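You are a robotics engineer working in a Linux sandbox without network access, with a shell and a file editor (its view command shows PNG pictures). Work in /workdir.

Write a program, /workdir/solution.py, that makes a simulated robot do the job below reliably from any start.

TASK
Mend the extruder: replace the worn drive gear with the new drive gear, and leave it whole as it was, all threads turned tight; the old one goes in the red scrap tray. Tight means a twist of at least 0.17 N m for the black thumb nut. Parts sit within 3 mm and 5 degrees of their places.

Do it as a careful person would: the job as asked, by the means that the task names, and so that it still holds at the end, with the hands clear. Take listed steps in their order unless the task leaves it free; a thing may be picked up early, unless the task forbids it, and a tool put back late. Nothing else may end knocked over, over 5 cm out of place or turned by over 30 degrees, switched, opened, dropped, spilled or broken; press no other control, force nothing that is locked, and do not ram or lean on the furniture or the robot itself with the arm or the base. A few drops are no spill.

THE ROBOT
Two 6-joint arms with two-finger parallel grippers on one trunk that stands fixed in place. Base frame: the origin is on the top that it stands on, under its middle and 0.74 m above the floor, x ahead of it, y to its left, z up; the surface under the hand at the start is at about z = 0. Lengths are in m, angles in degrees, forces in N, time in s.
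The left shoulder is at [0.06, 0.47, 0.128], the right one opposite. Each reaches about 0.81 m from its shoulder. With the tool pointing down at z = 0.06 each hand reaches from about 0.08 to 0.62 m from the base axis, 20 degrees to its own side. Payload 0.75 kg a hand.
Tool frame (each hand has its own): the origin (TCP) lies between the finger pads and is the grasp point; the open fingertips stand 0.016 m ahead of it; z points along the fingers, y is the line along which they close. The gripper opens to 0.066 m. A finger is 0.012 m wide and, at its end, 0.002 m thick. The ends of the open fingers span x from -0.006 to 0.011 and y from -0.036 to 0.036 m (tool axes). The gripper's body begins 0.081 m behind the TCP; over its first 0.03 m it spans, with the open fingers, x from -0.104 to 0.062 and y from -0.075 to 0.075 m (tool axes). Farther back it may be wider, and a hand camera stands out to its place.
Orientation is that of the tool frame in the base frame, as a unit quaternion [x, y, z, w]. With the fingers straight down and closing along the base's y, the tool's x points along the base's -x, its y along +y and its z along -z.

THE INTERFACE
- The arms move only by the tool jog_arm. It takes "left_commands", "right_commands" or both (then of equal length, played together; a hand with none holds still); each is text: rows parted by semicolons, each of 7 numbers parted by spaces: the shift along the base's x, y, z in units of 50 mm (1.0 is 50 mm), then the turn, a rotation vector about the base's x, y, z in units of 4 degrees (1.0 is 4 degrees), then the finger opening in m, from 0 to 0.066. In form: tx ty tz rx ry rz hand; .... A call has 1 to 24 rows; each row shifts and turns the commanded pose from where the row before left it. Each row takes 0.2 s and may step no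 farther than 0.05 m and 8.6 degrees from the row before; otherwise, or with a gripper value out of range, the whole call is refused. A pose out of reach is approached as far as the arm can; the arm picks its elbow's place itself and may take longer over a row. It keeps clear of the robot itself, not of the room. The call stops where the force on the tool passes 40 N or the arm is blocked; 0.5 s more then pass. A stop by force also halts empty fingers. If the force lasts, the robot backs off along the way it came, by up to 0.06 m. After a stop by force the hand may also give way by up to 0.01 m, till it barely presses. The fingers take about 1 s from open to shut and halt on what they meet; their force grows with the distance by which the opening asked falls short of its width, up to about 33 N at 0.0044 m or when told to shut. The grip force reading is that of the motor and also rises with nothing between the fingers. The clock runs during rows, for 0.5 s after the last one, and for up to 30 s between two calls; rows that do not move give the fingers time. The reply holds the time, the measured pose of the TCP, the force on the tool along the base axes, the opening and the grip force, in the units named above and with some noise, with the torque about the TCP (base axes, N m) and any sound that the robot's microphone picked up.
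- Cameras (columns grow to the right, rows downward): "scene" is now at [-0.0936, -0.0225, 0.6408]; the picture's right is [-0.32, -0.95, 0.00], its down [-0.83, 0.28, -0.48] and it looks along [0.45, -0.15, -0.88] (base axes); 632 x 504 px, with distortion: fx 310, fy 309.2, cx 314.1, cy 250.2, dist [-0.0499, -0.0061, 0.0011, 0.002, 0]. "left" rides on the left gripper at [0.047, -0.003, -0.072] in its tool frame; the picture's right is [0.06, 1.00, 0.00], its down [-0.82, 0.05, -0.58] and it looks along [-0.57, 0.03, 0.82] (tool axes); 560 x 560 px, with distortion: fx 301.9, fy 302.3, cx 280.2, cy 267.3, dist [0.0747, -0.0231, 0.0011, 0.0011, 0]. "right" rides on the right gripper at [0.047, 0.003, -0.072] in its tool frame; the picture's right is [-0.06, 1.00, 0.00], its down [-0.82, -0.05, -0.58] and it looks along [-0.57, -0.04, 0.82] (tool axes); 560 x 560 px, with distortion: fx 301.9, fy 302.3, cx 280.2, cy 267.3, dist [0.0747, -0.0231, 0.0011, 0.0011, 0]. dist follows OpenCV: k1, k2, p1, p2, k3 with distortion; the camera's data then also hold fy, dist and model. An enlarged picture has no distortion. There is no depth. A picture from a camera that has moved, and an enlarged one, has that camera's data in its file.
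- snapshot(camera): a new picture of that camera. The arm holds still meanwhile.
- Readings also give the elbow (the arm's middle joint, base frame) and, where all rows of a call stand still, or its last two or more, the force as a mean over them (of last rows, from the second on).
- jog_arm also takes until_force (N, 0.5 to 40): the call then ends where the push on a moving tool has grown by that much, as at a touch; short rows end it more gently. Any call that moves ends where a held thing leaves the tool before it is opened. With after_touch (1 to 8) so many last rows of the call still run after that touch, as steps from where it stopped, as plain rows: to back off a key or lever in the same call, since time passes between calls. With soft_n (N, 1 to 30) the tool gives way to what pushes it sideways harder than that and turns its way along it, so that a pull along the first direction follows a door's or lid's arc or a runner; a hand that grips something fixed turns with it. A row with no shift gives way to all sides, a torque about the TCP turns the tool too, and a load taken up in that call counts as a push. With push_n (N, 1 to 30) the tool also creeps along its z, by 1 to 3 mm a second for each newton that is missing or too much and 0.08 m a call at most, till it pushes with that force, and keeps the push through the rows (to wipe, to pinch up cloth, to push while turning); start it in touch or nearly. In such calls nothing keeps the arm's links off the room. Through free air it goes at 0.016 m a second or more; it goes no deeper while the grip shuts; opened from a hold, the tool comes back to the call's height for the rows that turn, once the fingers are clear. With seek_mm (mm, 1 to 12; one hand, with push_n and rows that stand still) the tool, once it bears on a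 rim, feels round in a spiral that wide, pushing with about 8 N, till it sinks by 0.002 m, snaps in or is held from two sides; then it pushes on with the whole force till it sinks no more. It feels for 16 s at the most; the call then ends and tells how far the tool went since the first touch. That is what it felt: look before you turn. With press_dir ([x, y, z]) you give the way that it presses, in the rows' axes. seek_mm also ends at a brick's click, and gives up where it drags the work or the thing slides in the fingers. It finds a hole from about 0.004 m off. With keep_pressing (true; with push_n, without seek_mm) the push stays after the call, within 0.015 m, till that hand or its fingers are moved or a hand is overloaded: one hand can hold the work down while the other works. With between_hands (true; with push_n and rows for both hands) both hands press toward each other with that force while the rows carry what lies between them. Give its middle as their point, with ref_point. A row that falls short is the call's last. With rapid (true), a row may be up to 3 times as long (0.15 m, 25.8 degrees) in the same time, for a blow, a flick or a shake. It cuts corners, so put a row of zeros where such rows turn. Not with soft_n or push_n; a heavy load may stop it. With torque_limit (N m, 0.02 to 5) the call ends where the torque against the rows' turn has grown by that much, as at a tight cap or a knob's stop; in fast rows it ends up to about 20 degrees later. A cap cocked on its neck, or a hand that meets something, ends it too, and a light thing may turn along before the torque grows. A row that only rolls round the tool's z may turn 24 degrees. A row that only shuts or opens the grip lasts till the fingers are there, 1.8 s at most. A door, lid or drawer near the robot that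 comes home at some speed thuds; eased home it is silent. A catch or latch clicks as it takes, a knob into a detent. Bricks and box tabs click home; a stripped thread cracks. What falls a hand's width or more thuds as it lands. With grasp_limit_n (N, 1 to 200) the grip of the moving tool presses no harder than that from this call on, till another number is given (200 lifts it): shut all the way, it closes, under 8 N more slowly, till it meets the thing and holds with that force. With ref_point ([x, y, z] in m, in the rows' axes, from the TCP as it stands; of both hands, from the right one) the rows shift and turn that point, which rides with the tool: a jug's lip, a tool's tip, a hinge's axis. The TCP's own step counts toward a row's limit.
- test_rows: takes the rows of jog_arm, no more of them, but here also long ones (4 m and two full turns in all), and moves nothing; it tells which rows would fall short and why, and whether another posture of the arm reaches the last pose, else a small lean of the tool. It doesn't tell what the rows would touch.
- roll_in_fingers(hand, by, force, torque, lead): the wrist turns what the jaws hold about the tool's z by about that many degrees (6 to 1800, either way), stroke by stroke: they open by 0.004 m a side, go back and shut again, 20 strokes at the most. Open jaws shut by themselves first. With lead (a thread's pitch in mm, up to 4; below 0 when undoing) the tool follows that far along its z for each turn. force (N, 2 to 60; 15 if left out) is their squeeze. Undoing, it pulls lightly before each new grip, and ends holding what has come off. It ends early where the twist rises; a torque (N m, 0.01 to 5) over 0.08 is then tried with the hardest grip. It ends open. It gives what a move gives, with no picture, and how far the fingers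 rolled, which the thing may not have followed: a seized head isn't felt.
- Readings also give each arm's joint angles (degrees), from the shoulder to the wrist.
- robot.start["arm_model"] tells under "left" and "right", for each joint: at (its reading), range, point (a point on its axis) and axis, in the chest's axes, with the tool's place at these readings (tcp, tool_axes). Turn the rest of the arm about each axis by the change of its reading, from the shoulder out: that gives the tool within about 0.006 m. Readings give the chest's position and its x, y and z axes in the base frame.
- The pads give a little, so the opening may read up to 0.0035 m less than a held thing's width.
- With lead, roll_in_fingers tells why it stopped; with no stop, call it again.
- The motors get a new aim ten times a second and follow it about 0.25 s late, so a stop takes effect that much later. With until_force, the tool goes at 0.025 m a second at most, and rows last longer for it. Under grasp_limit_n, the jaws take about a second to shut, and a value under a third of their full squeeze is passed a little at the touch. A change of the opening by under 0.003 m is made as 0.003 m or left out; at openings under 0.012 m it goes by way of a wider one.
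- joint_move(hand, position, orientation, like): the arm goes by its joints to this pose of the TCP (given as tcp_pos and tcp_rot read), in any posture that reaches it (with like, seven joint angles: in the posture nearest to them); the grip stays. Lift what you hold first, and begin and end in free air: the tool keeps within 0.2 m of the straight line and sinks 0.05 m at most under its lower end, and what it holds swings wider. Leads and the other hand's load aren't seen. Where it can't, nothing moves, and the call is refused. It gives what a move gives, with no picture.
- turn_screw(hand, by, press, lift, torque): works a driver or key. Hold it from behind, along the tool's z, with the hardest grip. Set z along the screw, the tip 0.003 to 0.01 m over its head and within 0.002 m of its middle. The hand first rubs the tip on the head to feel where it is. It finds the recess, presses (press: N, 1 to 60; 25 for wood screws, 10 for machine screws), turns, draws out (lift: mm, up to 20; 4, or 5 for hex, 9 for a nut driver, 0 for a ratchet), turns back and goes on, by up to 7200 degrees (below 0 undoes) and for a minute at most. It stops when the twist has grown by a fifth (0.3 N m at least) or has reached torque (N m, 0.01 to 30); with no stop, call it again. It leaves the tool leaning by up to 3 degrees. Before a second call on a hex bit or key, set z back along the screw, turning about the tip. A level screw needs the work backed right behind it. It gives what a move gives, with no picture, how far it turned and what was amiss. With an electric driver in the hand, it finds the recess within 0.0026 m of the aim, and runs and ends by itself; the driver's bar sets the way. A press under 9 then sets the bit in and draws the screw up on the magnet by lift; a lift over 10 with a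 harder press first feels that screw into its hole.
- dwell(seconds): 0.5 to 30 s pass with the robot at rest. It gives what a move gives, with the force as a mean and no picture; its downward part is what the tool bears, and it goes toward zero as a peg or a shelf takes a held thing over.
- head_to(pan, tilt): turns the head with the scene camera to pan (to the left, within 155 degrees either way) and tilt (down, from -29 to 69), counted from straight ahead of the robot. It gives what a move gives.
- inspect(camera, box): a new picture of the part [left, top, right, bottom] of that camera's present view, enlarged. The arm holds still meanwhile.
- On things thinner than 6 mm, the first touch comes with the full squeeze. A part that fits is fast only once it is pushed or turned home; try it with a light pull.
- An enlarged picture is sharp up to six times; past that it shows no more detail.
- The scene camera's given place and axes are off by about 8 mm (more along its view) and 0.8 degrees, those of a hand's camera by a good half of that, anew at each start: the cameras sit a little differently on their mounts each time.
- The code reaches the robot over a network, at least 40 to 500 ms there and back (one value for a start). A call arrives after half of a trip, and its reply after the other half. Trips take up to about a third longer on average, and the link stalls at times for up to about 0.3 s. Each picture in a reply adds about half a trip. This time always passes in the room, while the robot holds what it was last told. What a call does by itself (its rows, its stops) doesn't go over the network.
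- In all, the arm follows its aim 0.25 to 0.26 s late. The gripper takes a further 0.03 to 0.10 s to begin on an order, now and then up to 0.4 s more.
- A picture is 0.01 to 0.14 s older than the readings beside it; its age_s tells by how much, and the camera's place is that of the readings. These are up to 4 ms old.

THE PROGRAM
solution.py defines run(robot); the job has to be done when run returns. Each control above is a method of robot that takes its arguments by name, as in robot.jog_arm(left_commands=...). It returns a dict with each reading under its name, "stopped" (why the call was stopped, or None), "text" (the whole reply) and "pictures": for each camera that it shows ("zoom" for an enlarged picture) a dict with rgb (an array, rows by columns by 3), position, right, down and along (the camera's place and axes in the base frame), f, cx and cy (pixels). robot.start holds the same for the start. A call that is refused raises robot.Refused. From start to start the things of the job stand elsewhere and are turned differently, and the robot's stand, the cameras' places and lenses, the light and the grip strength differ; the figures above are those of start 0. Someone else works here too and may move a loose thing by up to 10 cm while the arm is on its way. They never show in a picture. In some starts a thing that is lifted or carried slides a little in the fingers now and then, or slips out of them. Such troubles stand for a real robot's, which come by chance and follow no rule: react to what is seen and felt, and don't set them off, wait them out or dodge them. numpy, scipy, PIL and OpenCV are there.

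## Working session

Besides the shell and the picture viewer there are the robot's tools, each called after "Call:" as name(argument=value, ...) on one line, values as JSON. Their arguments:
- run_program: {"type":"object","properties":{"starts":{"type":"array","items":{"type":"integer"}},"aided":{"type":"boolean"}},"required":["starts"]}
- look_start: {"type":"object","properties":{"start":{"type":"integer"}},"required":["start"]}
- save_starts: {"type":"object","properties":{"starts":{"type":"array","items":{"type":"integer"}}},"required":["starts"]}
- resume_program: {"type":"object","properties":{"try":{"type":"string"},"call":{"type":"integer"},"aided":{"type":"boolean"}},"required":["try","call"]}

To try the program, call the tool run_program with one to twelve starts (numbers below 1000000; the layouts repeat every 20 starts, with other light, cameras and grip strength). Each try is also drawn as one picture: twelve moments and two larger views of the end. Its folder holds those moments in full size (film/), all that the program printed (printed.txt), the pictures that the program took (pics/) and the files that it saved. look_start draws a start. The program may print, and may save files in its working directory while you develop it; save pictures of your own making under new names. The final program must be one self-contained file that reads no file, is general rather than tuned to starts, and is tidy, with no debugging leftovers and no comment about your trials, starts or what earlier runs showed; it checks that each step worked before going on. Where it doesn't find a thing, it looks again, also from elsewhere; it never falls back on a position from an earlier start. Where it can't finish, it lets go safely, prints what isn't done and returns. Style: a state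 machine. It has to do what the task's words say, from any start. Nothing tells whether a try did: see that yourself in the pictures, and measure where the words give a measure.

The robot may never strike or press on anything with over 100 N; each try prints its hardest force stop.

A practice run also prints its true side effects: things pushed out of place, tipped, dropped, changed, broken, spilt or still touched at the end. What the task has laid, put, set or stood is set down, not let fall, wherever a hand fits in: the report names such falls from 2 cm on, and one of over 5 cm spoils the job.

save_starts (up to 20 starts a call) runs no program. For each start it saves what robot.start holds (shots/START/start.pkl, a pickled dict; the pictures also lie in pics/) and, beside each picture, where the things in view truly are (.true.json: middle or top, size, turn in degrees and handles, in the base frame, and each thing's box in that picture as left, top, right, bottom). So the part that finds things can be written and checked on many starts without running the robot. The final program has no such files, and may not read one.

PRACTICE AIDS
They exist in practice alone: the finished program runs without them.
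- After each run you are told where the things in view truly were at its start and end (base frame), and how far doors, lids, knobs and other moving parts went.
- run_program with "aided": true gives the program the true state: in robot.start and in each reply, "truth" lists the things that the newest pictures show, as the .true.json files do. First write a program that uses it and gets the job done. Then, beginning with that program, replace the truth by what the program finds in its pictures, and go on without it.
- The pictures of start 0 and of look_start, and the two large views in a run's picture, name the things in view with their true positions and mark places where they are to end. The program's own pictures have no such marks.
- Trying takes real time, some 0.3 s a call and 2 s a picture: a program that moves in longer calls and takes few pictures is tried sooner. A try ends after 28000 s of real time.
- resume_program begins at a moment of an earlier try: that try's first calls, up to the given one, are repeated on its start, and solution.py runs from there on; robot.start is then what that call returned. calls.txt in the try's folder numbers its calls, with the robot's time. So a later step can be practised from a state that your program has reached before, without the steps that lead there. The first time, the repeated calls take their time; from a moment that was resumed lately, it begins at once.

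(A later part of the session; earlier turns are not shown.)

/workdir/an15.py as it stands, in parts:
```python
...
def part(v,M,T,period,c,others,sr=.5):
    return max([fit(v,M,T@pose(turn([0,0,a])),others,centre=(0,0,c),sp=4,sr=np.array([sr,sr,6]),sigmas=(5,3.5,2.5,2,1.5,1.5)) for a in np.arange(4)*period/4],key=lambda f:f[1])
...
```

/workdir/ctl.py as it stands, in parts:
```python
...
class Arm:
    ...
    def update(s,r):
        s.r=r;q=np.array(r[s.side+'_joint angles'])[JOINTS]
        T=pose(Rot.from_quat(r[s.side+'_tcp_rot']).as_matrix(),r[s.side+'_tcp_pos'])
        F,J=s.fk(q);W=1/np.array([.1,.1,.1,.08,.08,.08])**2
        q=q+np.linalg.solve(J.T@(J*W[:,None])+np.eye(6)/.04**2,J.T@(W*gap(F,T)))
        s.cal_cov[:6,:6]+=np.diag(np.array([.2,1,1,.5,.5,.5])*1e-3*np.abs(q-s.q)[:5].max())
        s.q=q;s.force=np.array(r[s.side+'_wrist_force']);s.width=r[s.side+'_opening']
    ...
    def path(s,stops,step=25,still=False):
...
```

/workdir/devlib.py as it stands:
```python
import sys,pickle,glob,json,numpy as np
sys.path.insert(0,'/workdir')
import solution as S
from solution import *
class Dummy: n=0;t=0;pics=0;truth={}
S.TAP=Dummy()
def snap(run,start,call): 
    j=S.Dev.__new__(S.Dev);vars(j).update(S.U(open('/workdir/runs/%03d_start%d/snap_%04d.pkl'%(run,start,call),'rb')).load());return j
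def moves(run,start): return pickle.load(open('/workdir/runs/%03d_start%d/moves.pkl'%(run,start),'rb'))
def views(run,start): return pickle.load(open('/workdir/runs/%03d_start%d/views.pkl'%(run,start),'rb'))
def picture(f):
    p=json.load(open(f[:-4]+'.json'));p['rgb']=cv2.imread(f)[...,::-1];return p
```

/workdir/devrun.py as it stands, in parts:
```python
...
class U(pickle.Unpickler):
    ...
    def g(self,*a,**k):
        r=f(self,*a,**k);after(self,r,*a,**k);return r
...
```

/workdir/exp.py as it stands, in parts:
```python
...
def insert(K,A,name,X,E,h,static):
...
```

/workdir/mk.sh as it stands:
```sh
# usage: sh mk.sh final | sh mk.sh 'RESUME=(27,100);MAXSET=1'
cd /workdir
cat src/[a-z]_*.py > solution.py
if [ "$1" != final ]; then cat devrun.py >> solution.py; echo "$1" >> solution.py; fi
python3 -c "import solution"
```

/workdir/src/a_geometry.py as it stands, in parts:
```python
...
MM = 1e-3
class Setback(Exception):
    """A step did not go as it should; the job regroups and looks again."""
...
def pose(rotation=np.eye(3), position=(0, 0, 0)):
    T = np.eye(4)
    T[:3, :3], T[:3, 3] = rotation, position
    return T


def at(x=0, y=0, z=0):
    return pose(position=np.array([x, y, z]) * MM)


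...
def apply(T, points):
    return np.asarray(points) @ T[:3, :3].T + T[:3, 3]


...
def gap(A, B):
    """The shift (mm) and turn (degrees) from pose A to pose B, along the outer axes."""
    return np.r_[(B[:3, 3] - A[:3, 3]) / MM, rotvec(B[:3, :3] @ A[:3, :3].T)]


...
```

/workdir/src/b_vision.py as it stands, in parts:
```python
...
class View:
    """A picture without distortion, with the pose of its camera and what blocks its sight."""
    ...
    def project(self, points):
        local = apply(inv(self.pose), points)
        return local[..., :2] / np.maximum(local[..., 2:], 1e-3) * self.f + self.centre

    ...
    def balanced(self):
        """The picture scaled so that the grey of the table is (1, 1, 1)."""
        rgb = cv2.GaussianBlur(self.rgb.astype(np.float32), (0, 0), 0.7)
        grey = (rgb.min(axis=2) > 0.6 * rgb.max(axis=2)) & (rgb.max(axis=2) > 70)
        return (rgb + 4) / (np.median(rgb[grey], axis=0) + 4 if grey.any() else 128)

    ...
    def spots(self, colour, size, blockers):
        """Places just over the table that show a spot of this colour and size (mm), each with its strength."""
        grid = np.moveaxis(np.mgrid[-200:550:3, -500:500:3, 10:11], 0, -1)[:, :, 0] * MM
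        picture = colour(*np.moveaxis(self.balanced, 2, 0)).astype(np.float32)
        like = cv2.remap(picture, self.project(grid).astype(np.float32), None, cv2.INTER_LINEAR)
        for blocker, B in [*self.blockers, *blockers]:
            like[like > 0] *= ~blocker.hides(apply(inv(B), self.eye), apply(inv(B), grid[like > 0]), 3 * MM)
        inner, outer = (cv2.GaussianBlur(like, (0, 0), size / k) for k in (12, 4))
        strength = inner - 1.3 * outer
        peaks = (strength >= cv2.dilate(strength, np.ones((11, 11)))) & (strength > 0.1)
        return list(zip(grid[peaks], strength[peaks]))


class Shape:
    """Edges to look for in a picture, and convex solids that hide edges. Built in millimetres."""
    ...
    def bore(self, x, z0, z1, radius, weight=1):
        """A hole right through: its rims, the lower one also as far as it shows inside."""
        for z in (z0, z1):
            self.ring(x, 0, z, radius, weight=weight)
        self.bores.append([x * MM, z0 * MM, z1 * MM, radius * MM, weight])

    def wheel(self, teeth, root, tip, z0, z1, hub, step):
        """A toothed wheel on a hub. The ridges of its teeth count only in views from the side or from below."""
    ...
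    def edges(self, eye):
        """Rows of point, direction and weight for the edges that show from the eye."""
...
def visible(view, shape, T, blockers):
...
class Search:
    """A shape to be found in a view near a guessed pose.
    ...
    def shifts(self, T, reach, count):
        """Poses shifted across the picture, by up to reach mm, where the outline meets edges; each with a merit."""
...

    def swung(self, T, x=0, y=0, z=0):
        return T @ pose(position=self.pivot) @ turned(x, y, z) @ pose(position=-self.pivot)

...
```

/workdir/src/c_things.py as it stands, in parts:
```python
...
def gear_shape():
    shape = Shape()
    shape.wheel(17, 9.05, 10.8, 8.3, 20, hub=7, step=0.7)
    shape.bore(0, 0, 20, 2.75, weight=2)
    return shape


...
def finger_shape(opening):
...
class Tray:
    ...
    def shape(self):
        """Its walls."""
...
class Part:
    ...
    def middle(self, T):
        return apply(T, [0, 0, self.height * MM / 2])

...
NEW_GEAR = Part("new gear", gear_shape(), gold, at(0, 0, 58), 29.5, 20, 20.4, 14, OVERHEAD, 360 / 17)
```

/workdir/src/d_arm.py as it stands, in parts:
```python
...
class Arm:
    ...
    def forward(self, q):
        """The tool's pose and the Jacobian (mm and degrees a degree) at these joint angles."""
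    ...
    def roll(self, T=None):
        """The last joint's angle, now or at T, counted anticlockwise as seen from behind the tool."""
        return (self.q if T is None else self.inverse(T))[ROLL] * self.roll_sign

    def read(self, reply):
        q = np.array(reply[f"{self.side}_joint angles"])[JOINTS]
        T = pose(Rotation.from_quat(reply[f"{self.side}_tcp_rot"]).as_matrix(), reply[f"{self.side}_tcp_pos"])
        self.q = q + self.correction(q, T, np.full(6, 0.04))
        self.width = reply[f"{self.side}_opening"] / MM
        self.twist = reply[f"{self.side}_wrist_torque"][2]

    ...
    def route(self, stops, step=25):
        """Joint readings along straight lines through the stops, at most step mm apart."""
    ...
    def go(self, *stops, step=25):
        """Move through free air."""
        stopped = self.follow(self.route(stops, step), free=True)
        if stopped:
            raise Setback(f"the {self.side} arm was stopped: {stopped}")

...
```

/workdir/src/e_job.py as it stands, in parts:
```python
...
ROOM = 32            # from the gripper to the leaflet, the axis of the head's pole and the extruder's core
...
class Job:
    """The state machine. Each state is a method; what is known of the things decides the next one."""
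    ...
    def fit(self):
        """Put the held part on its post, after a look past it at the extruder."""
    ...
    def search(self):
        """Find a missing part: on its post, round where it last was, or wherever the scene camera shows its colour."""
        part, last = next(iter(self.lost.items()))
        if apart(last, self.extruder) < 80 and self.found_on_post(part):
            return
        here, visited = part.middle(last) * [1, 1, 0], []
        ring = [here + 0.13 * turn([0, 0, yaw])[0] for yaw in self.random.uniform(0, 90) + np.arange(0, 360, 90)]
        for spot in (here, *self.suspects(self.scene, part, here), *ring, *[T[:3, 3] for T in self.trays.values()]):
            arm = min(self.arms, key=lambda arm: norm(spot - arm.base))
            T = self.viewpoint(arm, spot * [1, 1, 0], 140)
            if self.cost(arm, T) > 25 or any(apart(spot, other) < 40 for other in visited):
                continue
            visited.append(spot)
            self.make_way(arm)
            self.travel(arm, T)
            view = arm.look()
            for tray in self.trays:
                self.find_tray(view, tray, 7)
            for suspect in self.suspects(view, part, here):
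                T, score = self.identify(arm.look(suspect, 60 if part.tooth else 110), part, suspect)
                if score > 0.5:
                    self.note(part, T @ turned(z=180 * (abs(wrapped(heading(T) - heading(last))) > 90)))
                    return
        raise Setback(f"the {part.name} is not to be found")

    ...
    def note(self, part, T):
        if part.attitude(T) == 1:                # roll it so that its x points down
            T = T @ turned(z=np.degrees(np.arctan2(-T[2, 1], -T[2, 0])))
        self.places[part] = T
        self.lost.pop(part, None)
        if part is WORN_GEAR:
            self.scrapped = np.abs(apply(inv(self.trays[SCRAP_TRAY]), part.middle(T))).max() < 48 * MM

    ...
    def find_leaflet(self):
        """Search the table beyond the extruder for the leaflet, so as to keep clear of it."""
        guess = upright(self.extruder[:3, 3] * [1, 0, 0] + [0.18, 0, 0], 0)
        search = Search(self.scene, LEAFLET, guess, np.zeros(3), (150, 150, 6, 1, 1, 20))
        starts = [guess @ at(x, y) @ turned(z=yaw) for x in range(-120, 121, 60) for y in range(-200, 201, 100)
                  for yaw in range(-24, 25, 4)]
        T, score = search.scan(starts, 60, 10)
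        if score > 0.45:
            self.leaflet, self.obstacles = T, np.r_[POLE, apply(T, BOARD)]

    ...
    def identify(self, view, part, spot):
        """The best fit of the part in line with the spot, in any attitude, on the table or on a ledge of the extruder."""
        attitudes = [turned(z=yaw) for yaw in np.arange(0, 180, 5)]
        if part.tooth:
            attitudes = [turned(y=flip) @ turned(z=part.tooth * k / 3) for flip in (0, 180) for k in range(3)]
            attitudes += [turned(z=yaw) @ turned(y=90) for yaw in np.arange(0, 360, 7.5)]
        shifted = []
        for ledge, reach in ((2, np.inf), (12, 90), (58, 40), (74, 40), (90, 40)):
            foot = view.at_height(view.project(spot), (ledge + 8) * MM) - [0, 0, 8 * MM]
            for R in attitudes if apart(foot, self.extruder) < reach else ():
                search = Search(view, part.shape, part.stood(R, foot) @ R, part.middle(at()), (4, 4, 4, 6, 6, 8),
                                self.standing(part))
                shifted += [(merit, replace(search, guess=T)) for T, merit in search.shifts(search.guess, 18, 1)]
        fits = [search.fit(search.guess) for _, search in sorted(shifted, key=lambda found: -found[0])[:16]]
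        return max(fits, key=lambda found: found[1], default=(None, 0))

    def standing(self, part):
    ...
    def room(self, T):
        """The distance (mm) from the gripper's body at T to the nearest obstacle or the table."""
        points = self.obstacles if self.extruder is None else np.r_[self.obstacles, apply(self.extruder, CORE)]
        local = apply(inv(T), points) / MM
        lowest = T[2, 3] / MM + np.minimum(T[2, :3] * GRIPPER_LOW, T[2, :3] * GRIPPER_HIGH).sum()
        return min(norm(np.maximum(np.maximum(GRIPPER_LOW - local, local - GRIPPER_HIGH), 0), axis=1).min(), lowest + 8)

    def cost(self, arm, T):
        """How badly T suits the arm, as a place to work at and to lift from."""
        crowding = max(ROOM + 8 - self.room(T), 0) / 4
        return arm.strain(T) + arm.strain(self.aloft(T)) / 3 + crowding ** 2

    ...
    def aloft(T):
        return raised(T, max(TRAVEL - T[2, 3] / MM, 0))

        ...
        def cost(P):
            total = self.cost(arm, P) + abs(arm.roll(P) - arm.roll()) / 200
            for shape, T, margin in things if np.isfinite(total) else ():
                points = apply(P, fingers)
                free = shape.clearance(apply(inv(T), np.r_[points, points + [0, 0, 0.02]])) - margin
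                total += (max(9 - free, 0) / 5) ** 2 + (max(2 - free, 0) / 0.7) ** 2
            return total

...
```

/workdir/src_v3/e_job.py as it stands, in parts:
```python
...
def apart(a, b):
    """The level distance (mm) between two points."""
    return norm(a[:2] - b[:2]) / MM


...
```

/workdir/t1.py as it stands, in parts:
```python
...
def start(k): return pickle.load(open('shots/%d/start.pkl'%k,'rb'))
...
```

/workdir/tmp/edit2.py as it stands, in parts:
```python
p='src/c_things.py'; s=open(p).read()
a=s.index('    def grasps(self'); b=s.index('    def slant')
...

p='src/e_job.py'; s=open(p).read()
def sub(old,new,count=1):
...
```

View /workdir/tmp/m.png

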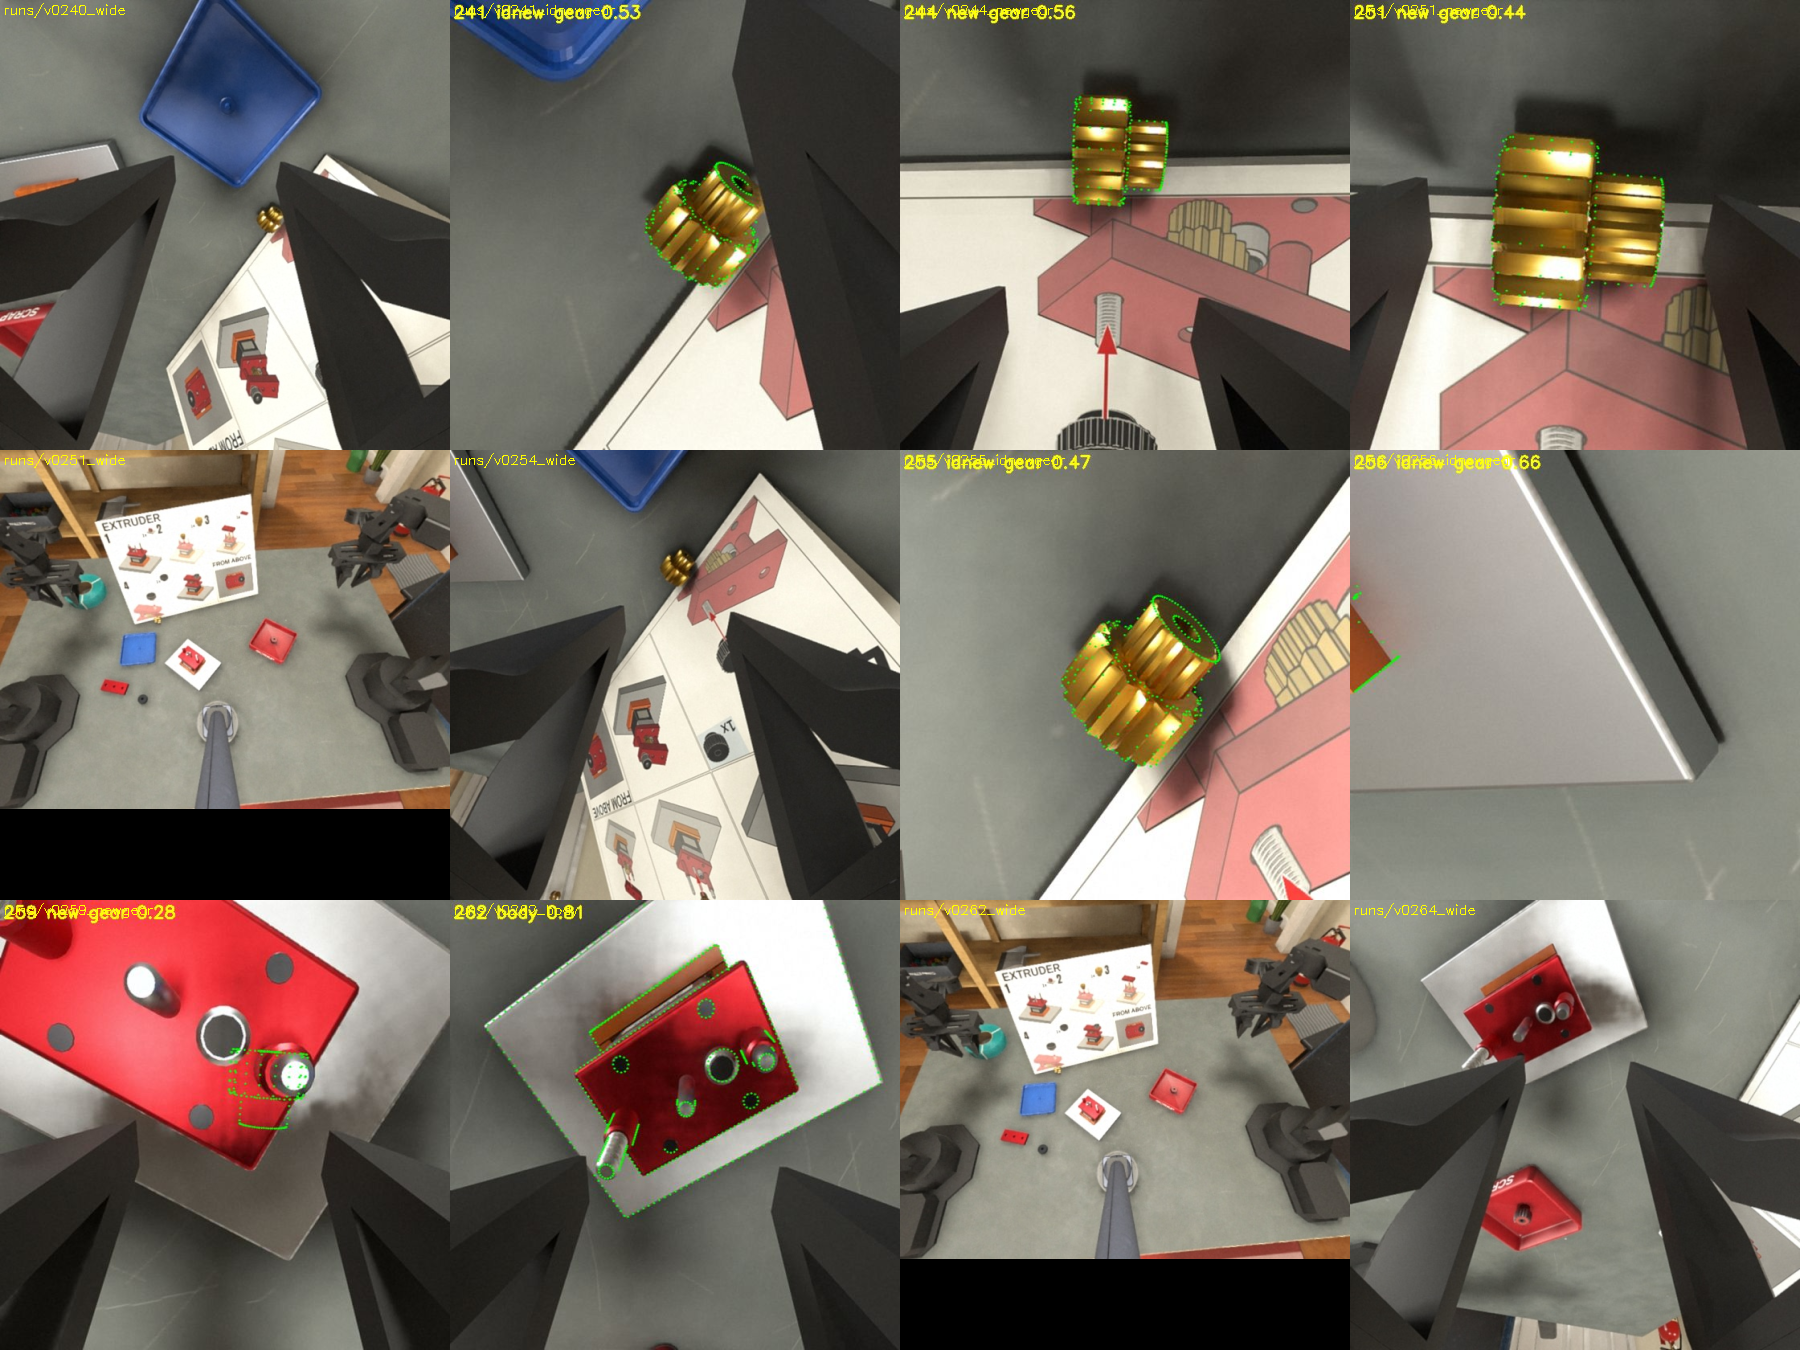

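```bash
cd /workdir && cat > t6.py <<'EOF'
from devlib import *
import sys
vs=views(41,12)
fs=sorted(glob.glob('runs/041_start12/pics/*_zoom.png'))
print([(v['n'],v['pic'],v['tag']) for v in vs][:8]); print(fs[:12])
EOF
python3 t6.py
```

```text
[(241, 4, 'idnew gear'), (244, 5, 'new gear'), (251, 6, 'new gear'), (251, 6, 'new gear'), (251, 6, 'new gear'), (255, 8, 'idnew gear'), (256, 9, 'idnew gear'), (259, 10, 'new gear')]
['runs/041_start12/pics/280_zoom.png', 'runs/041_start12/pics/282_zoom.png', 'runs/041_start12/pics/283_zoom.png', 'runs/041_start12/pics/286_zoom.png', 'runs/041_start12/pics/294_zoom.png', 'runs/041_start12/pics/297_zoom.png', 'runs/041_start12/pics/298_zoom.png', 'runs/041_start12/pics/299_zoom.png', 'runs/041_start12/pics/302_zoom.png', 'runs/041_start12/pics/306_zoom.png', 'runs/041_start12/pics/308_zoom.png', 'runs/041_start12/pics/309_zoom.png']
```

```bash
cd /workdir && cat > t6.py <<'EOF'
from devlib import *
import sys
vs=views(41,12)
out=[]
for v,f in((vs[2],'294'),(vs[5],'298')):
    V=View(picture('runs/041_start12/pics/%s_zoom.png'%f));V.pose=v['pose']
    s=Search(V,NEW_GEAR.shape,v['T'],NEW_GEAR.middle(at()),(2,2,3,5,5,8))
    T,sc=max((s.fit(s.swung(v['T'],z=k*21.18/4)) for k in range(4)),key=lambda x:x[1]);print(sc,gap(v['T'],T),NEW_GEAR.middle(T))
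    c=V.project(NEW_GEAR.middle(T)).astype(int);h=150;k=3
    im=cv2.resize(V.rgb[c[1]-h:c[1]+h,c[0]-h:c[0]+h,::-1],None,fx=k,fy=k,interpolation=cv2.INTER_CUBIC)
    for p in V.project(apply(T,visible(V,NEW_GEAR.shape,T,())[0])):
        q=((p-c+h+.5)*k-.5);cv2.circle(im,(int(q[0]*8),int(q[1]*8)),14,(0,255,0),-1,cv2.LINE_AA,3)
    out.append(im)
cv2.imwrite('tmp/m.png',np.hstack(out))
EOF
python3 t6.py
```

```text
0.4354380675708767 [-0.    0.01  0.01  0.1   0.05  0.05] [0.33 0.17 0.01]
0.4753808186177694 [-0.01  0.    0.01 -0.09  0.09 -0.04] [0.32 0.17 0.01]
```

View /workdir/tmp/m.png

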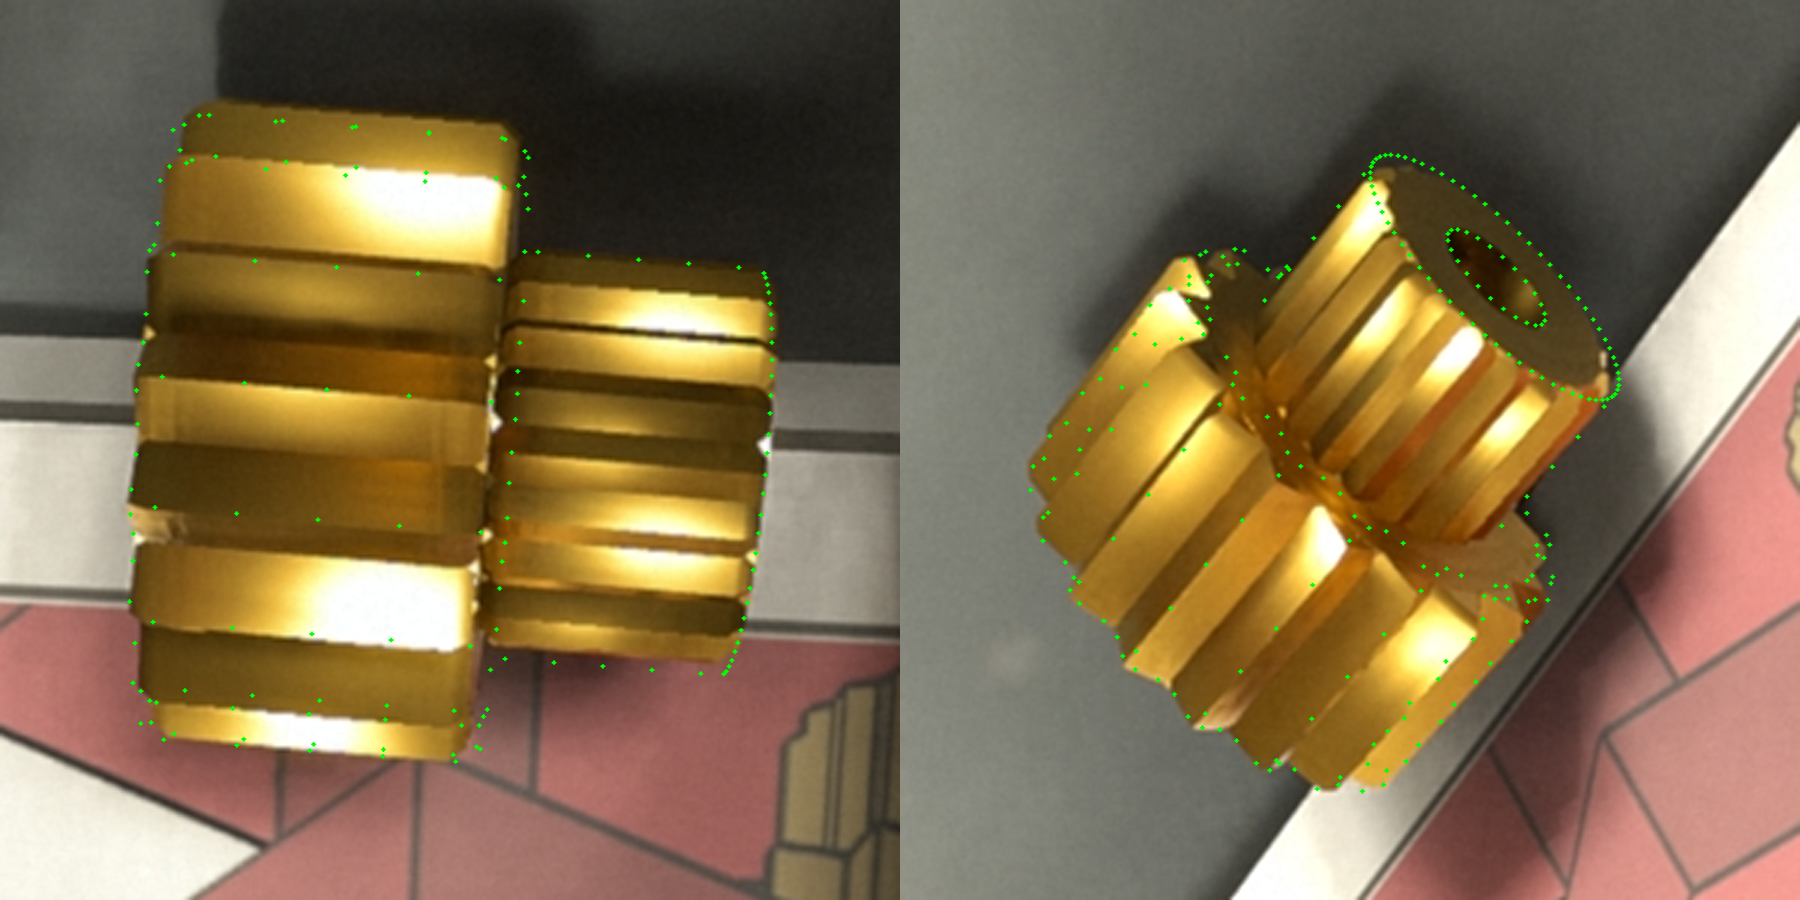

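```bash
cd /workdir && cat > t6.py <<'EOF'
from devlib import *
import sys,itertools
vs=views(41,12)
data=[]
for v,f in((vs[0],'283'),(vs[1],'286'),(vs[2],'294'),(vs[5],'298')):
    V=View(picture('runs/041_start12/pics/%s_zoom.png'%f));V.pose=v['pose'];V.blockers=[(finger_shape(.038),b) for b in v['blockers']]
    data.append((V,v['T']))
def mk(root,tip,z0,hub,top=20):
    s=Shape();s.wheel(17,root,tip,z0,top,hub=hub,step=.7);s.bore(0,0,top,2.75,weight=2);return s
def sc(*a):
    sh=mk(*a);r=[]
    for V,T in data:
        s=Search(V,sh,T,NEW_GEAR.middle(at()),(2,2,3,5,5,8))
        r.append(max(s.fit(s.swung(T,z=k*21.18/4))[1] for k in range(4)))
    return np.array(r)
x=[9.05,10.8,8.3,7,20]
for it in range(2):
  for i,vals in ((3,(6.2,6.4,6.6,6.8,7)),(2,(8.3,8.6,8.9,9.2,9.5)),(1,(10.6,10.8,11,11.2)),(0,(8.7,9.05,9.4)),(4,(19.4,19.7,20,20.3))):
    res=[]
    for v in vals:
        y=list(x);y[i]=v;r=sc(*y);res.append((r.mean(),v));print(y,r)
    x[i]=max(res)[1]
print(x)
EOF
python3 t6.py | tail -23
```

```text
[9.4, 11, 8.9, 6.2, 20.3] [0.58 0.67 0.56 0.61]
[9.4, 11, 8.9, 6.2, 19.7] [0.65 0.68 0.61 0.68]
[9.4, 11, 8.9, 6.4, 19.7] [0.67 0.66 0.61 0.66]
[9.4, 11, 8.9, 6.6, 19.7] [0.67 0.68 0.62 0.62]
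[9.4, 11, 8.9, 6.8, 19.7] [0.65 0.66 0.6  0.61]
[9.4, 11, 8.9, 7, 19.7] [0.61 0.63 0.54 0.55]
[9.4, 11, 8.3, 6.2, 19.7] [0.58 0.6  0.49 0.6 ]
[9.4, 11, 8.6, 6.2, 19.7] [0.62 0.68 0.54 0.63]
[9.4, 11, 8.9, 6.2, 19.7] [0.65 0.68 0.61 0.68]
[9.4, 11, 9.2, 6.2, 19.7] [0.65 0.61 0.56 0.64]
[9.4, 11, 9.5, 6.2, 19.7] [0.62 0.58 0.5  0.64]
[9.4, 10.6, 8.9, 6.2, 19.7] [0.62 0.64 0.57 0.63]
[9.4, 10.8, 8.9, 6.2, 19.7] [0.65 0.68 0.57 0.65]
[9.4, 11, 8.9, 6.2, 19.7] [0.65 0.68 0.61 0.68]
[9.4, 11.2, 8.9, 6.2, 19.7] [0.63 0.65 0.54 0.64]
[8.7, 11, 8.9, 6.2, 19.7] [0.65 0.66 0.54 0.66]
[9.05, 11, 8.9, 6.2, 19.7] [0.66 0.67 0.56 0.68]
[9.4, 11, 8.9, 6.2, 19.7] [0.65 0.68 0.61 0.68]
[9.4, 11, 8.9, 6.2, 19.4] [0.63 0.64 0.53 0.64]
[9.4, 11, 8.9, 6.2, 19.7] [0.65 0.68 0.61 0.68]
[9.4, 11, 8.9, 6.2, 20] [0.65 0.7  0.6  0.66]
[9.4, 11, 8.9, 6.2, 20.3] [0.58 0.67 0.56 0.61]
[9.4, 11, 8.9, 6.2, 19.7]
```

```bash
cd /workdir && cat > t7.py <<'EOF'
from devlib import *
import importlib.util,sys,re
src=''.join(open(f).read() for f in sorted(glob.glob('src_v3/[a-e]_*.py')));open('tmp/v3.py','w').write(src)
sys.path.insert(0,'tmp');import v3
def mk(teeth,root,tip,z0,top,hub,step,bore,w):
    s=Shape();s.wheel(teeth,root,tip,z0,top,hub=hub,step=step);s.bore(0,0,top,bore,weight=w);return s
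def data(tag,runs):
    for r,st in runs:
        fs=sorted((f for f in glob.glob('runs/%03d_start%d/pics/*.png'%(r,st)) if not f.split('/')[-1].startswith('000')),key=lambda f:int(f.split('/')[-1].split('_')[0]))
        seen=set()
        for v in views(r,st):
            if v['tag']==tag and v['score']>.5 and v['pic'] not in seen:
                seen.add(v['pic']);V=View(picture(fs[v['pic']-1]));assert abs(V.f-v['f'])<1
                V.pose=v['pose'];V.blockers=[(finger_shape(.0205),b) for b in v['blockers']]
                yield V,v
if __name__=='__main__':
  runs=[(39,1),(39,2),(39,3),(40,4),(40,7),(40,9),(40,10),(40,11)]
  for tag,old,news in (('new gear',v3.NEW_GEAR,[(17,9.05,10.8,8.3,20,7,.7,2.75,2),(17,9.05,10.8,9,20,6.45,.7,2.75,2),(17,9.2,10.9,9,20,6.45,.7,2.75,2),(17,9.4,11,9,20,6.45,.7,2.75,2)]),('worn gear',v3.WORN_GEAR,[(17,9.05,10.8,9,20,6.45,.7,2.75,2),(17,9.2,10.9,9,20,6.45,.7,2.75,2)]),('thumb nut',v3.NUT,[(24,11.6,12.25,4.4,14,7,.5,3.3,1),(24,11.6,12.25,5,14,6,.5,3.3,1)])):
    D=list(data(tag,runs));print(tag,len(D))
    def fit(sh): return [Search(V,sh,v['T'],np.array([0,0,old.height*MM]),(1.5,1.5,1.5,3,3,8)).fit(v['T'],(3.5,2.5,2,1.5,1.5)) for V,v in D]
    base=fit(old.shape);print(' old',np.mean([b[1] for b in base]))
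    for a in news:
        r=fit(mk(*a));g=np.array([gap(at(),inv(b[0])@x[0]) for b,x in zip(base,r)])
        print(' ',a,'%.3f'%np.mean([x[1] for x in r]),g.mean(0),g.std(0))
EOF
python3 t7.py
```

```text
new gear 43
 old 0.892143003784409
  (17, 9.05, 10.8, 8.3, 20, 7, 0.7, 2.75, 2) 0.892 [-0.  0.  0.  0. -0. -0.] [0. 0. 0. 0. 0. 0.]
  (17, 9.05, 10.8, 9, 20, 6.45, 0.7, 2.75, 2) 0.892 [ 0. -0.  0. -0. -0. -0.] [0.01 0.01 0.01 0.01 0.02 0.  ]
  (17, 9.2, 10.9, 9, 20, 6.45, 0.7, 2.75, 2) 0.862 [-0.02  0.01 -0.92  0.03  0.03 -0.  ] [0.05 0.05 0.13 0.12 0.06 0.02]
  (17, 9.4, 11, 9, 20, 6.45, 0.7, 2.75, 2) 0.808 [-0.02  0.03 -0.62  0.1   0.01  0.13] [0.16 0.19 1.15 0.52 0.4  0.54]
worn gear 24
 old 0.7680134885657686
  (17, 9.05, 10.8, 9, 20, 6.45, 0.7, 2.75, 2) 0.766 [ 0.39 -0.02  0.43  0.01 -0.49 -0.  ] [0.43 0.13 0.19 0.21 0.56 0.06]
  (17, 9.2, 10.9, 9, 20, 6.45, 0.7, 2.75, 2) 0.752 [ 0.23 -0.04 -0.1  -0.09 -0.71  0.02] [0.28 0.11 0.24 0.33 0.7  0.1 ]
thumb nut 63
 old 0.7395534390196806
  (24, 11.6, 12.25, 4.4, 14, 7, 0.5, 3.3, 1) 0.740 [-0.  0.  0.  0.  0. -0.] [0. 0. 0. 0. 0. 0.]
  (24, 11.6, 12.25, 5, 14, 6, 0.5, 3.3, 1) 0.740 [-0.01  0.03  0.09  0.06  0.02  0.01] [0.29 0.17 0.34 0.28 0.46 0.08]
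```

```bash
cd /workdir && python3 - <<'EOF'
from devlib import *
j=snap(41,12,256)
a=j.left
print(apply(inv(a.home),a.points)*1e3)
print(j.leaflet)
for m in moves(41,12):
    if 268<m['n']<=273:
        print(m['n'],[ (round(j.room(a.forward(q+a.calibration[:6])[0]))) for q in m['way']])
        print((np.array([a.forward(q+a.calibration[:6])[0][:3,3] for q in m['way']])*1e3).round().tolist())
EOF
```

```text
[[ 281.88  228.8   157.8 ]
 [ 282.23  229.07  109.8 ]
 [ 232.79  188.85 -189.41]
 [  77.55   63.01 -196.28]
 [  -0.02    0.04 -199.71]
 [   0.      0.04  -95.  ]]
[[ 0.97 -0.23  0.02  0.36]
 [ 0.23  0.97 -0.01  0.04]
 [-0.02  0.01  1.    0.01]
 [ 0.    0.    0.    1.  ]]
271 [53]
[[297.0, 203.0, 145.0]]
272 [34, 9, 0, 0, 0, 0, 0, 14, 42, 67, 90, 90]
[[314.0, 225.0, 147.0], [332.0, 246.0, 147.0], [349.0, 268.0, 147.0], [367.0, 289.0, 146.0], [385.0, 310.0, 146.0], [402.0, 332.0, 146.0], [420.0, 353.0, 146.0], [437.0, 375.0, 146.0], [455.0, 396.0, 145.0], [472.0, 418.0, 145.0], [490.0, 439.0, 145.0], [490.0, 439.0, 140.0]]
```

```bash
cd /workdir && cat > ed.py <<'EOF'
import re
class F:
    def __init__(s,p): s.p='/workdir/'+p;s.s=open(s.p).read()
    def __enter__(s): return s
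    def __exit__(s,t,*a):
        if t is None: open(s.p,'w').write(s.s)
    def sub(s,old,new,all=False):
        n=s.s.count(old);assert n==1 or (all and n),(n,old)
        s.s=s.s.replace(old,new)
    def meth(s,name,new):
        a=s.s.index('    def %s(self'%name)
        m=re.search(r'\n\n(    def |    @|    # ----|\n\S)',s.s[a:])
        s.s=s.s[:a]+new.strip('\n')+s.s[a+m.start():] if new else s.s[:a]+s.s[a+m.start()+2:]
EOF
python3 - <<'EOF'
from ed import F
with F('src/c_things.py') as f:
    f.sub('shape.wheel(17, 9.05, 10.8, 8.3, 20, hub=7, step=0.7)','shape.wheel(17, 9.05, 10.8, 9, 20, hub=6.45, step=0.7)')
with F('src/b_vision.py') as f:
    f.sub('''    def swung(self''','''    def credit(self, T, colour):
        """From 0 to 1: whether enough of the shape shows at T, and has this colour within its outline."""
        points = visible(self.view, self.shape, T, self.blockers)[0]
        if len(points) < 25:
            return 0
        x, y = self.view.project(apply(T, self.pivot + 0.7 * (points - self.pivot))).astype(int).T
        fill = colour(*self.view.balanced[y.clip(0, self.view.size[1] - 1), x.clip(0, self.view.size[0] - 1)].T).mean()
        share = len(points) / len(self.shape.edges(apply(inv(T), self.view.eye)))
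        return min(fill / 0.5, 1) * min(share / 0.7, 1)

    def swung(self''')
with F('src/e_job.py') as f:
    f.sub('''        fits = [search.fit(search.guess) for _, search in sorted(shifted, key=lambda found: -found[0])[:16]]
        return max(fits, key=lambda found: found[1], default=(None, 0))
''','''        fits = [(T, score * search.credit(T, part.colour)) for _, search in sorted(shifted, key=lambda found: -found[0])[:16]
                for T, score in [search.fit(search.guess)]]
        return max(fits, key=lambda found: found[1], default=(None, 0))
''')
    f.sub('''                shifted += [(merit, replace(search, guess=T)) for T, merit in search.shifts(search.guess, 18, 1)]''',
'''                shifted += [(merit * search.credit(T, part.colour), replace(search, guess=T))
                            for T, merit in search.shifts(search.guess, 18, 2)]''')
    f.meth('travel','''
    def way(self, arm, T):
        """Stops from over the hand to over T: straight across, or by a detour where the hand turns. None if all are tight."""
        up, over = self.aloft(arm.pose), self.aloft(T)
        enough = min(ROOM, self.room(up) - 3, self.room(over) - 3)
        spots = [(x, np.copysign(y, arm.base[1]), max(up[2, 3], over[2, 3])) for x, y in ((0.2, 0.15), (0.24, 0.34))]
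        ways = [[over]] + [[pose(up[:3, :3], spot), pose(over[:3, :3], spot), over] for spot in spots]

        def tightest(stops):
            return min(enough, *(self.room(arm.forward(q + arm.calibration[:6])[0]) for q in arm.route([up, *stops])))

        best = max(ways, key=tightest)
        return best if tightest(best) >= min(enough, 15) else None

    def travel(self, arm, T):
        """Up, across and down to T."""
        up, across = self.aloft(arm.pose), self.way(arm, T)
        if across is None:
            raise Setback(f"the {arm.side} arm has no clear way")
        if up[2, 3] - arm.pose[2, 3] > 4 * MM:
            arm.go(up, step=15)
        arm.go(*across, T, step=30)
''')
    f.sub('''            if self.cost(arm, T) > 25 or any(apart(spot, other) < 40 for other in visited):
                continue''','''            if self.cost(arm, T) > 20 or any(apart(spot, other) < 40 for other in visited) or not self.way(arm, T):
                continue''')
    f.sub('''                if score > 0.5:
                    self.note(part, T @''','''                if score > 0.45:
                    self.note(part, T @''')
EOF
sh mk.sh 'MAXSET=5;RESUME=(40,12,233)'
cat > t8.py <<'EOF'
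from devlib import *
import sys,time
def load(f):
    d=S.U(open(f,'rb')).load()
    V=View(dict(rgb=d['rgb'],f=d['f'],cx=d['c'][0],cy=d['c'][1],right=d['pose'][:3,0],down=d['pose'][:3,1],along=d['pose'][:3,2],position=d['pose'][:3,3]));V.blockers=d['blockers']
    j=Job.__new__(Job);vars(j).update(d['job']);return V,j,d
if __name__=='__main__':
  import os
  for f in [os.path.abspath(f) for f in sys.argv[1:]]:
    os.chdir('/workdir/tmp')
    V,j,d=load(f);t=time.time();S.TAP.n=int(f[-8:-4]);T,sc=j.identify(V,d['part'],d['spot'])
    print(f[-24:],d['part'].name,'%.2f'%sc,T is not None and np.r_[d['part'].middle(T)*1e3,T[:3,2]],d['truth'],'%.1fs'%(time.time()-t))
EOF
python3 t8.py runs/041_start12/id_*.pkl
```

```text
/041_start12/id_0241.pkl new gear 0.66 [325.58 175.54  10.85   0.13  -0.99   0.01] ([0.323, 0.173, 0.011], -172.0, 90) 1.1s
/041_start12/id_0255.pkl new gear 0.60 [324.61 174.2   11.26   0.14  -0.99   0.02] ([0.323, 0.173, 0.011], -172.0, 90) 1.1s
/041_start12/id_0256.pkl new gear 0.01 [198.74  65.8   27.6   -0.38  -0.92   0.  ] ([0.323, 0.173, 0.011], -172.0, 90) 1.6s
/041_start12/id_0265.pkl new gear 0.07 [169.32  91.08  22.81   0.75  -0.66  -0.04] ([0.323, 0.173, 0.011], -172.0, 90) 4.4s
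/041_start12/id_0269.pkl new gear 0.61 [324.63 174.55  11.24   0.14  -0.99   0.02] ([0.323, 0.173, 0.011], -172.0, 90) 1.3s
/041_start12/id_0270.pkl new gear 0.18 [196.78  68.81  24.04  -0.97   0.25   0.01] ([0.323, 0.173, 0.011], -172.0, 90) 1.6s
/041_start12/id_0274.pkl new gear 0.24 [442.82 387.61  12.14   0.37   0.92  -0.12] ([0.319, 0.172, 0.011], -172.0, 90) 1.2s
/041_start12/id_0275.pkl new gear 0.22 [491.22 403.45  14.6   -0.97   0.25  -0.04] ([0.319, 0.172, 0.011], -172.0, 90) 1.2s
/041_start12/id_0282.pkl new gear 0.23 [451.54 451.94  14.16   0.04  -0.98  -0.21] ([0.319, 0.172, 0.011], -172.0, 90) 1.2s
/041_start12/id_0283.pkl new gear 0.32 [422.6  396.53  13.89  -0.85  -0.53   0.05] ([0.319, 0.172, 0.011], -172.0, 90) 1.2s
/041_start12/id_0290.pkl new gear 0.30 [466.64 396.12   4.13   0.11   0.99  -0.03] ([0.319, 0.172, 0.011], -172.0, 90) 1.3s
/041_start12/id_0291.pkl new gear 0.19 [443.5  434.88   6.57  -0.91   0.41   0.  ] ([0.319, 0.172, 0.011], -172.0, 90) 1.2s
/041_start12/id_0295.pkl new gear 0.26 [486.03 411.94  19.57   0.98  -0.12   0.13] ([0.319, 0.172, 0.011], -172.0, 90) 1.1s
/041_start12/id_0296.pkl new gear 0.33 [421.98 437.7   13.92  -0.85   0.53   0.04] ([0.319, 0.172, 0.011], -172.0, 90) 1.1s
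/041_start12/id_0300.pkl new gear 0.57 [320.71 173.33  10.7    0.14  -0.99   0.02] ([0.319, 0.172, 0.011], -172.0, 90) 1.1s
/041_start12/id_0306.pkl new gear 0.57 [-169.35 -197.63    0.91    1.     -0.     -0.1 ] ([0.319, 0.172, 0.011], -172.0, 90) 1.0s
/041_start12/id_0313.pkl new gear 0.41 [-160.23 -100.51    8.3     0.98    0.04   -0.17] ([0.319, 0.172, 0.011], -172.0, 90) 1.1s
/041_start12/id_0319.pkl new gear 0.48 [-173.15  -31.19    9.09   -1.     -0.      0.05] ([0.319, 0.172, 0.011], -172.0, 90) 1.1s
/041_start12/id_0330.pkl new gear 0.16 [-189.78  -46.53    7.53    0.02   -0.97   -0.24] ([0.319, 0.172, 0.011], -172.0, 90) 1.0s
/041_start12/id_0331.pkl new gear 0.57 [-159.8   403.33   17.97   -0.98   -0.2     0.02] ([0.319, 0.172, 0.011], -172.0, 90) 1.0s
/041_start12/id_0340.pkl new gear 0.41 [473.47 443.23  11.34  -0.18   0.98  -0.08] ([0.319, 0.172, 0.011], -172.0, 90) 1.0s
/041_start12/id_0341.pkl new gear 0.40 [473.35 406.13  11.02  -0.21  -0.97  -0.11] ([0.319, 0.172, 0.011], -172.0, 90) 1.0s
/041_start12/id_0346.pkl new gear 0.34 [467.41 447.55   9.75   0.32  -0.95  -0.  ] ([0.319, 0.172, 0.011], -172.0, 90) 1.0s
/041_start12/id_0347.pkl new gear 0.37 [475.25 407.13  10.57   0.12  -0.99   0.02] ([0.319, 0.172, 0.011], -172.0, 90) 1.0s
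/041_start12/id_0351.pkl new gear 0.35 [466.28 442.79   6.92   0.23  -0.97   0.04] ([0.319, 0.172, 0.011], -172.0, 90) 1.0s
/041_start12/id_0356.pkl new gear 0.10 [179.66  32.86  32.5   -0.4    0.92  -0.01] ([0.319, 0.172, 0.011], -172.0, 90) 1.2s
/041_start12/id_0357.pkl new gear 0.10 [140.4   23.91  27.96   1.    -0.07  -0.02] ([0.319, 0.172, 0.011], -172.0, 90) 1.6s
/041_start12/id_0358.pkl new gear 0.08 [140.83  60.62  28.96   0.52   0.85  -0.04] ([0.319, 0.172, 0.011], -172.0, 90) 1.1s
```

```bash
cd /workdir && python3 - <<'EOF'
from ed import F
with F('src/b_vision.py') as f:
    f.meth('credit','''
    def credit(self, T, colour):
        """From 0 to 1: whether enough of the shape shows at T, with this colour within its outline and not round it."""
        view, points = self.view, visible(self.view, self.shape, T, self.blockers)[0]
        if len(points) < 25:
            return 0
        outline = view.project(apply(T, points))
        outline = outline[ConvexHull(outline, qhull_options="QJ").vertices]
        outline = np.vstack([outline + u * (np.roll(outline, 1, axis=0) - outline) for u in (0, 0.33, 0.67)])
        middle = view.project(apply(T, self.pivot))

        def fill(scale):
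            x, y = np.clip(middle + scale * (outline - middle), 0, view.size - 1).astype(int).T
            return colour(*view.balanced[y, x].T).mean()

        share = len(points) / len(self.shape.edges(apply(inv(T), view.eye)))
        return min(fill(0.5) + fill(0.8), 1) * (1 - 0.4 * fill(1.3) ** 2) * min(share / 0.7, 1)
''')
    f.sub('np.mgrid[-200:550:3','np.mgrid[-100:550:3')
EOF
sh mk.sh 'MAXSET=5;RESUME=(40,12,233)'; python3 t8.py runs/041_start12/id_*.pkl | cut -c15-130
```

```text
d_0241.pkl new gear 0.66 [325.58 175.54  10.85   0.13  -0.99   0.01] ([0.323, 0.173, 0.011], -172.0, 90) 1.1s
d_0255.pkl new gear 0.60 [324.61 174.2   11.26   0.14  -0.99   0.02] ([0.323, 0.173, 0.011], -172.0, 90) 1.1s
d_0256.pkl new gear 0.01 [200.35  66.86  25.98   0.61   0.79   0.  ] ([0.323, 0.173, 0.011], -172.0, 90) 1.6s
d_0265.pkl new gear 0.15 [169.32  91.08  22.81   0.75  -0.66  -0.04] ([0.323, 0.173, 0.011], -172.0, 90) 4.8s
d_0269.pkl new gear 0.61 [324.63 174.55  11.24   0.14  -0.99   0.02] ([0.323, 0.173, 0.011], -172.0, 90) 1.2s
d_0270.pkl new gear 0.13 [196.93  69.45  23.21  -0.97   0.26   0.01] ([0.323, 0.173, 0.011], -172.0, 90) 1.5s
d_0274.pkl new gear 0.22 [467.12 388.51  16.52   0.46  -0.89   0.04] ([0.319, 0.172, 0.011], -172.0, 90) 1.1s
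d_0275.pkl new gear 0.21 [467.2  388.22  16.     0.45  -0.89   0.07] ([0.319, 0.172, 0.011], -172.0, 90) 1.1s
d_0282.pkl new gear 0.19 [451.54 451.94  14.16   0.04  -0.98  -0.21] ([0.319, 0.172, 0.011], -172.0, 90) 1.1s
d_0283.pkl new gear 0.29 [421.43 395.43  12.25  -0.77  -0.64   0.05] ([0.319, 0.172, 0.011], -172.0, 90) 1.0s
d_0290.pkl new gear 0.30 [466.64 396.12   4.13   0.11   0.99  -0.03] ([0.319, 0.172, 0.011], -172.0, 90) 1.1s
d_0291.pkl new gear 0.20 [444.76 456.81  14.35  -0.44   0.9    0.04] ([0.319, 0.172, 0.011], -172.0, 90) 1.1s
d_0295.pkl new gear 0.26 [486.03 411.94  19.57   0.98  -0.12   0.13] ([0.319, 0.172, 0.011], -172.0, 90) 1.1s
d_0296.pkl new gear 0.28 [421.34 436.6   14.05  -0.86   0.5    0.04] ([0.319, 0.172, 0.011], -172.0, 90) 1.0s
d_0300.pkl new gear 0.57 [320.71 173.33  10.7    0.14  -0.99   0.02] ([0.319, 0.172, 0.011], -172.0, 90) 1.1s
d_0306.pkl new gear 0.48 [-169.35 -197.63    0.91    1.     -0.     -0.1 ] ([0.319, 0.172, 0.011], -172.0, 90) 1.0s
d_0313.pkl new gear 0.42 [-160.23 -100.51    8.3     0.98    0.04   -0.17] ([0.319, 0.172, 0.011], -172.0, 90) 1.1s
d_0319.pkl new gear 0.47 [-173.15  -31.19    9.09   -1.     -0.      0.05] ([0.319, 0.172, 0.011], -172.0, 90) 1.1s
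d_0330.pkl new gear 0.16 [-189.78  -46.53    7.53    0.02   -0.97   -0.24] ([0.319, 0.172, 0.011], -172.0, 90) 1.0s
d_0331.pkl new gear 0.57 [-159.8   403.33   17.97   -0.98   -0.2     0.02] ([0.319, 0.172, 0.011], -172.0, 90) 1.0s
d_0340.pkl new gear 0.37 [473.47 443.23  11.34  -0.18   0.98  -0.08] ([0.319, 0.172, 0.011], -172.0, 90) 1.1s
d_0341.pkl new gear 0.37 [473.35 406.13  11.02  -0.21  -0.97  -0.11] ([0.319, 0.172, 0.011], -172.0, 90) 1.1s
d_0346.pkl new gear 0.34 [467.41 447.55   9.75   0.32  -0.95  -0.  ] ([0.319, 0.172, 0.011], -172.0, 90) 1.1s
d_0347.pkl new gear 0.35 [475.25 407.13  10.57   0.12  -0.99   0.02] ([0.319, 0.172, 0.011], -172.0, 90) 1.0s
d_0351.pkl new gear 0.35 [466.28 442.79   6.92   0.23  -0.97   0.04] ([0.319, 0.172, 0.011], -172.0, 90) 1.1s
d_0356.pkl new gear 0.13 [175.    32.17  29.05   0.01   1.     0.02] ([0.319, 0.172, 0.011], -172.0, 90) 1.3s
d_0357.pkl new gear 0.07 [139.62  24.    28.86   0.39   0.92  -0.03] ([0.319, 0.172, 0.011], -172.0, 90) 1.7s
d_0358.pkl new gear 0.03 [149.08  58.56  25.43  -0.38  -0.92  -0.  ] ([0.319, 0.172, 0.011], -172.0, 90) 1.2s
```

Call:
resume_program(try="040_start12", call=233, aided=true)

```text
start 12: the program ran to its end; ended at 770 s after 136 calls; force stops 0; side effects: none; picture: runs/042_start12/film.png
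truly, at the start (base frame, m): extruder middle [0.168, 0.061, 0.051], turned -131.0 degrees; new drive gear middle [0.229, 0.224, 0.016], turned -88.0 degrees; extruder cover middle [0.168, 0.061, 0.084], turned -131.0 degrees; black thumb nut middle [0.152, 0.043, 0.096], turned -131.0 degrees; scrap top [0.222, -0.182, 0.004], turned -126.0 degrees; extruder leaflet middle [0.457, 0.062, 0.133], turned -77.0 degrees; blue parts tray middle [0.229, 0.224, 0.006], turned -88.0 degrees; red scrap tray middle [0.222, -0.182, 0.013], turned -126.0 degrees; teal refill coil middle [0.45, 0.42, 0.018], turned -172.0 degrees
truly, at the end (base frame, m): extruder middle [0.167, 0.061, 0.051], turned -131.0 degrees; new drive gear middle [0.032, 0.275, 0.011], turned 0.0 degrees; extruder cover middle [0.116, 0.276, 0.005], turned -105.0 degrees; black thumb nut middle [0.076, 0.195, 0.007], turned 45.0 degrees; worn drive gear middle [0.222, -0.182, 0.014], turned -120.0 degrees; scrap top [0.222, -0.181, 0.004], turned -126.0 degrees; blue parts tray middle [0.229, 0.223, 0.006], turned -88.0 degrees; red scrap tray middle [0.222, -0.181, 0.013], turned -126.0 degrees; teal refill coil middle [0.45, 0.42, 0.018], turned -172.0 degrees; extruder leaflet middle [0.457, 0.062, 0.133], turned -77.0 degrees
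233 survey
238 search
241 pick_up
256 park
272 pick_up
  the fingers missed the new gear
290 regroup
290 survey
297 pick_up
  the fingers missed the new gear
315 regroup
315 survey
322 pick_up
  the fingers missed the new gear
340 regroup
340 survey
347 pick_up
  the fingers missed the new gear
365 regroup
365 withdraw
not done: the new gear is not fitted, the cover is not fitted, the thumb nut is not fitted, the nut is not tight
calls 369 pics 23 cpu 14
```

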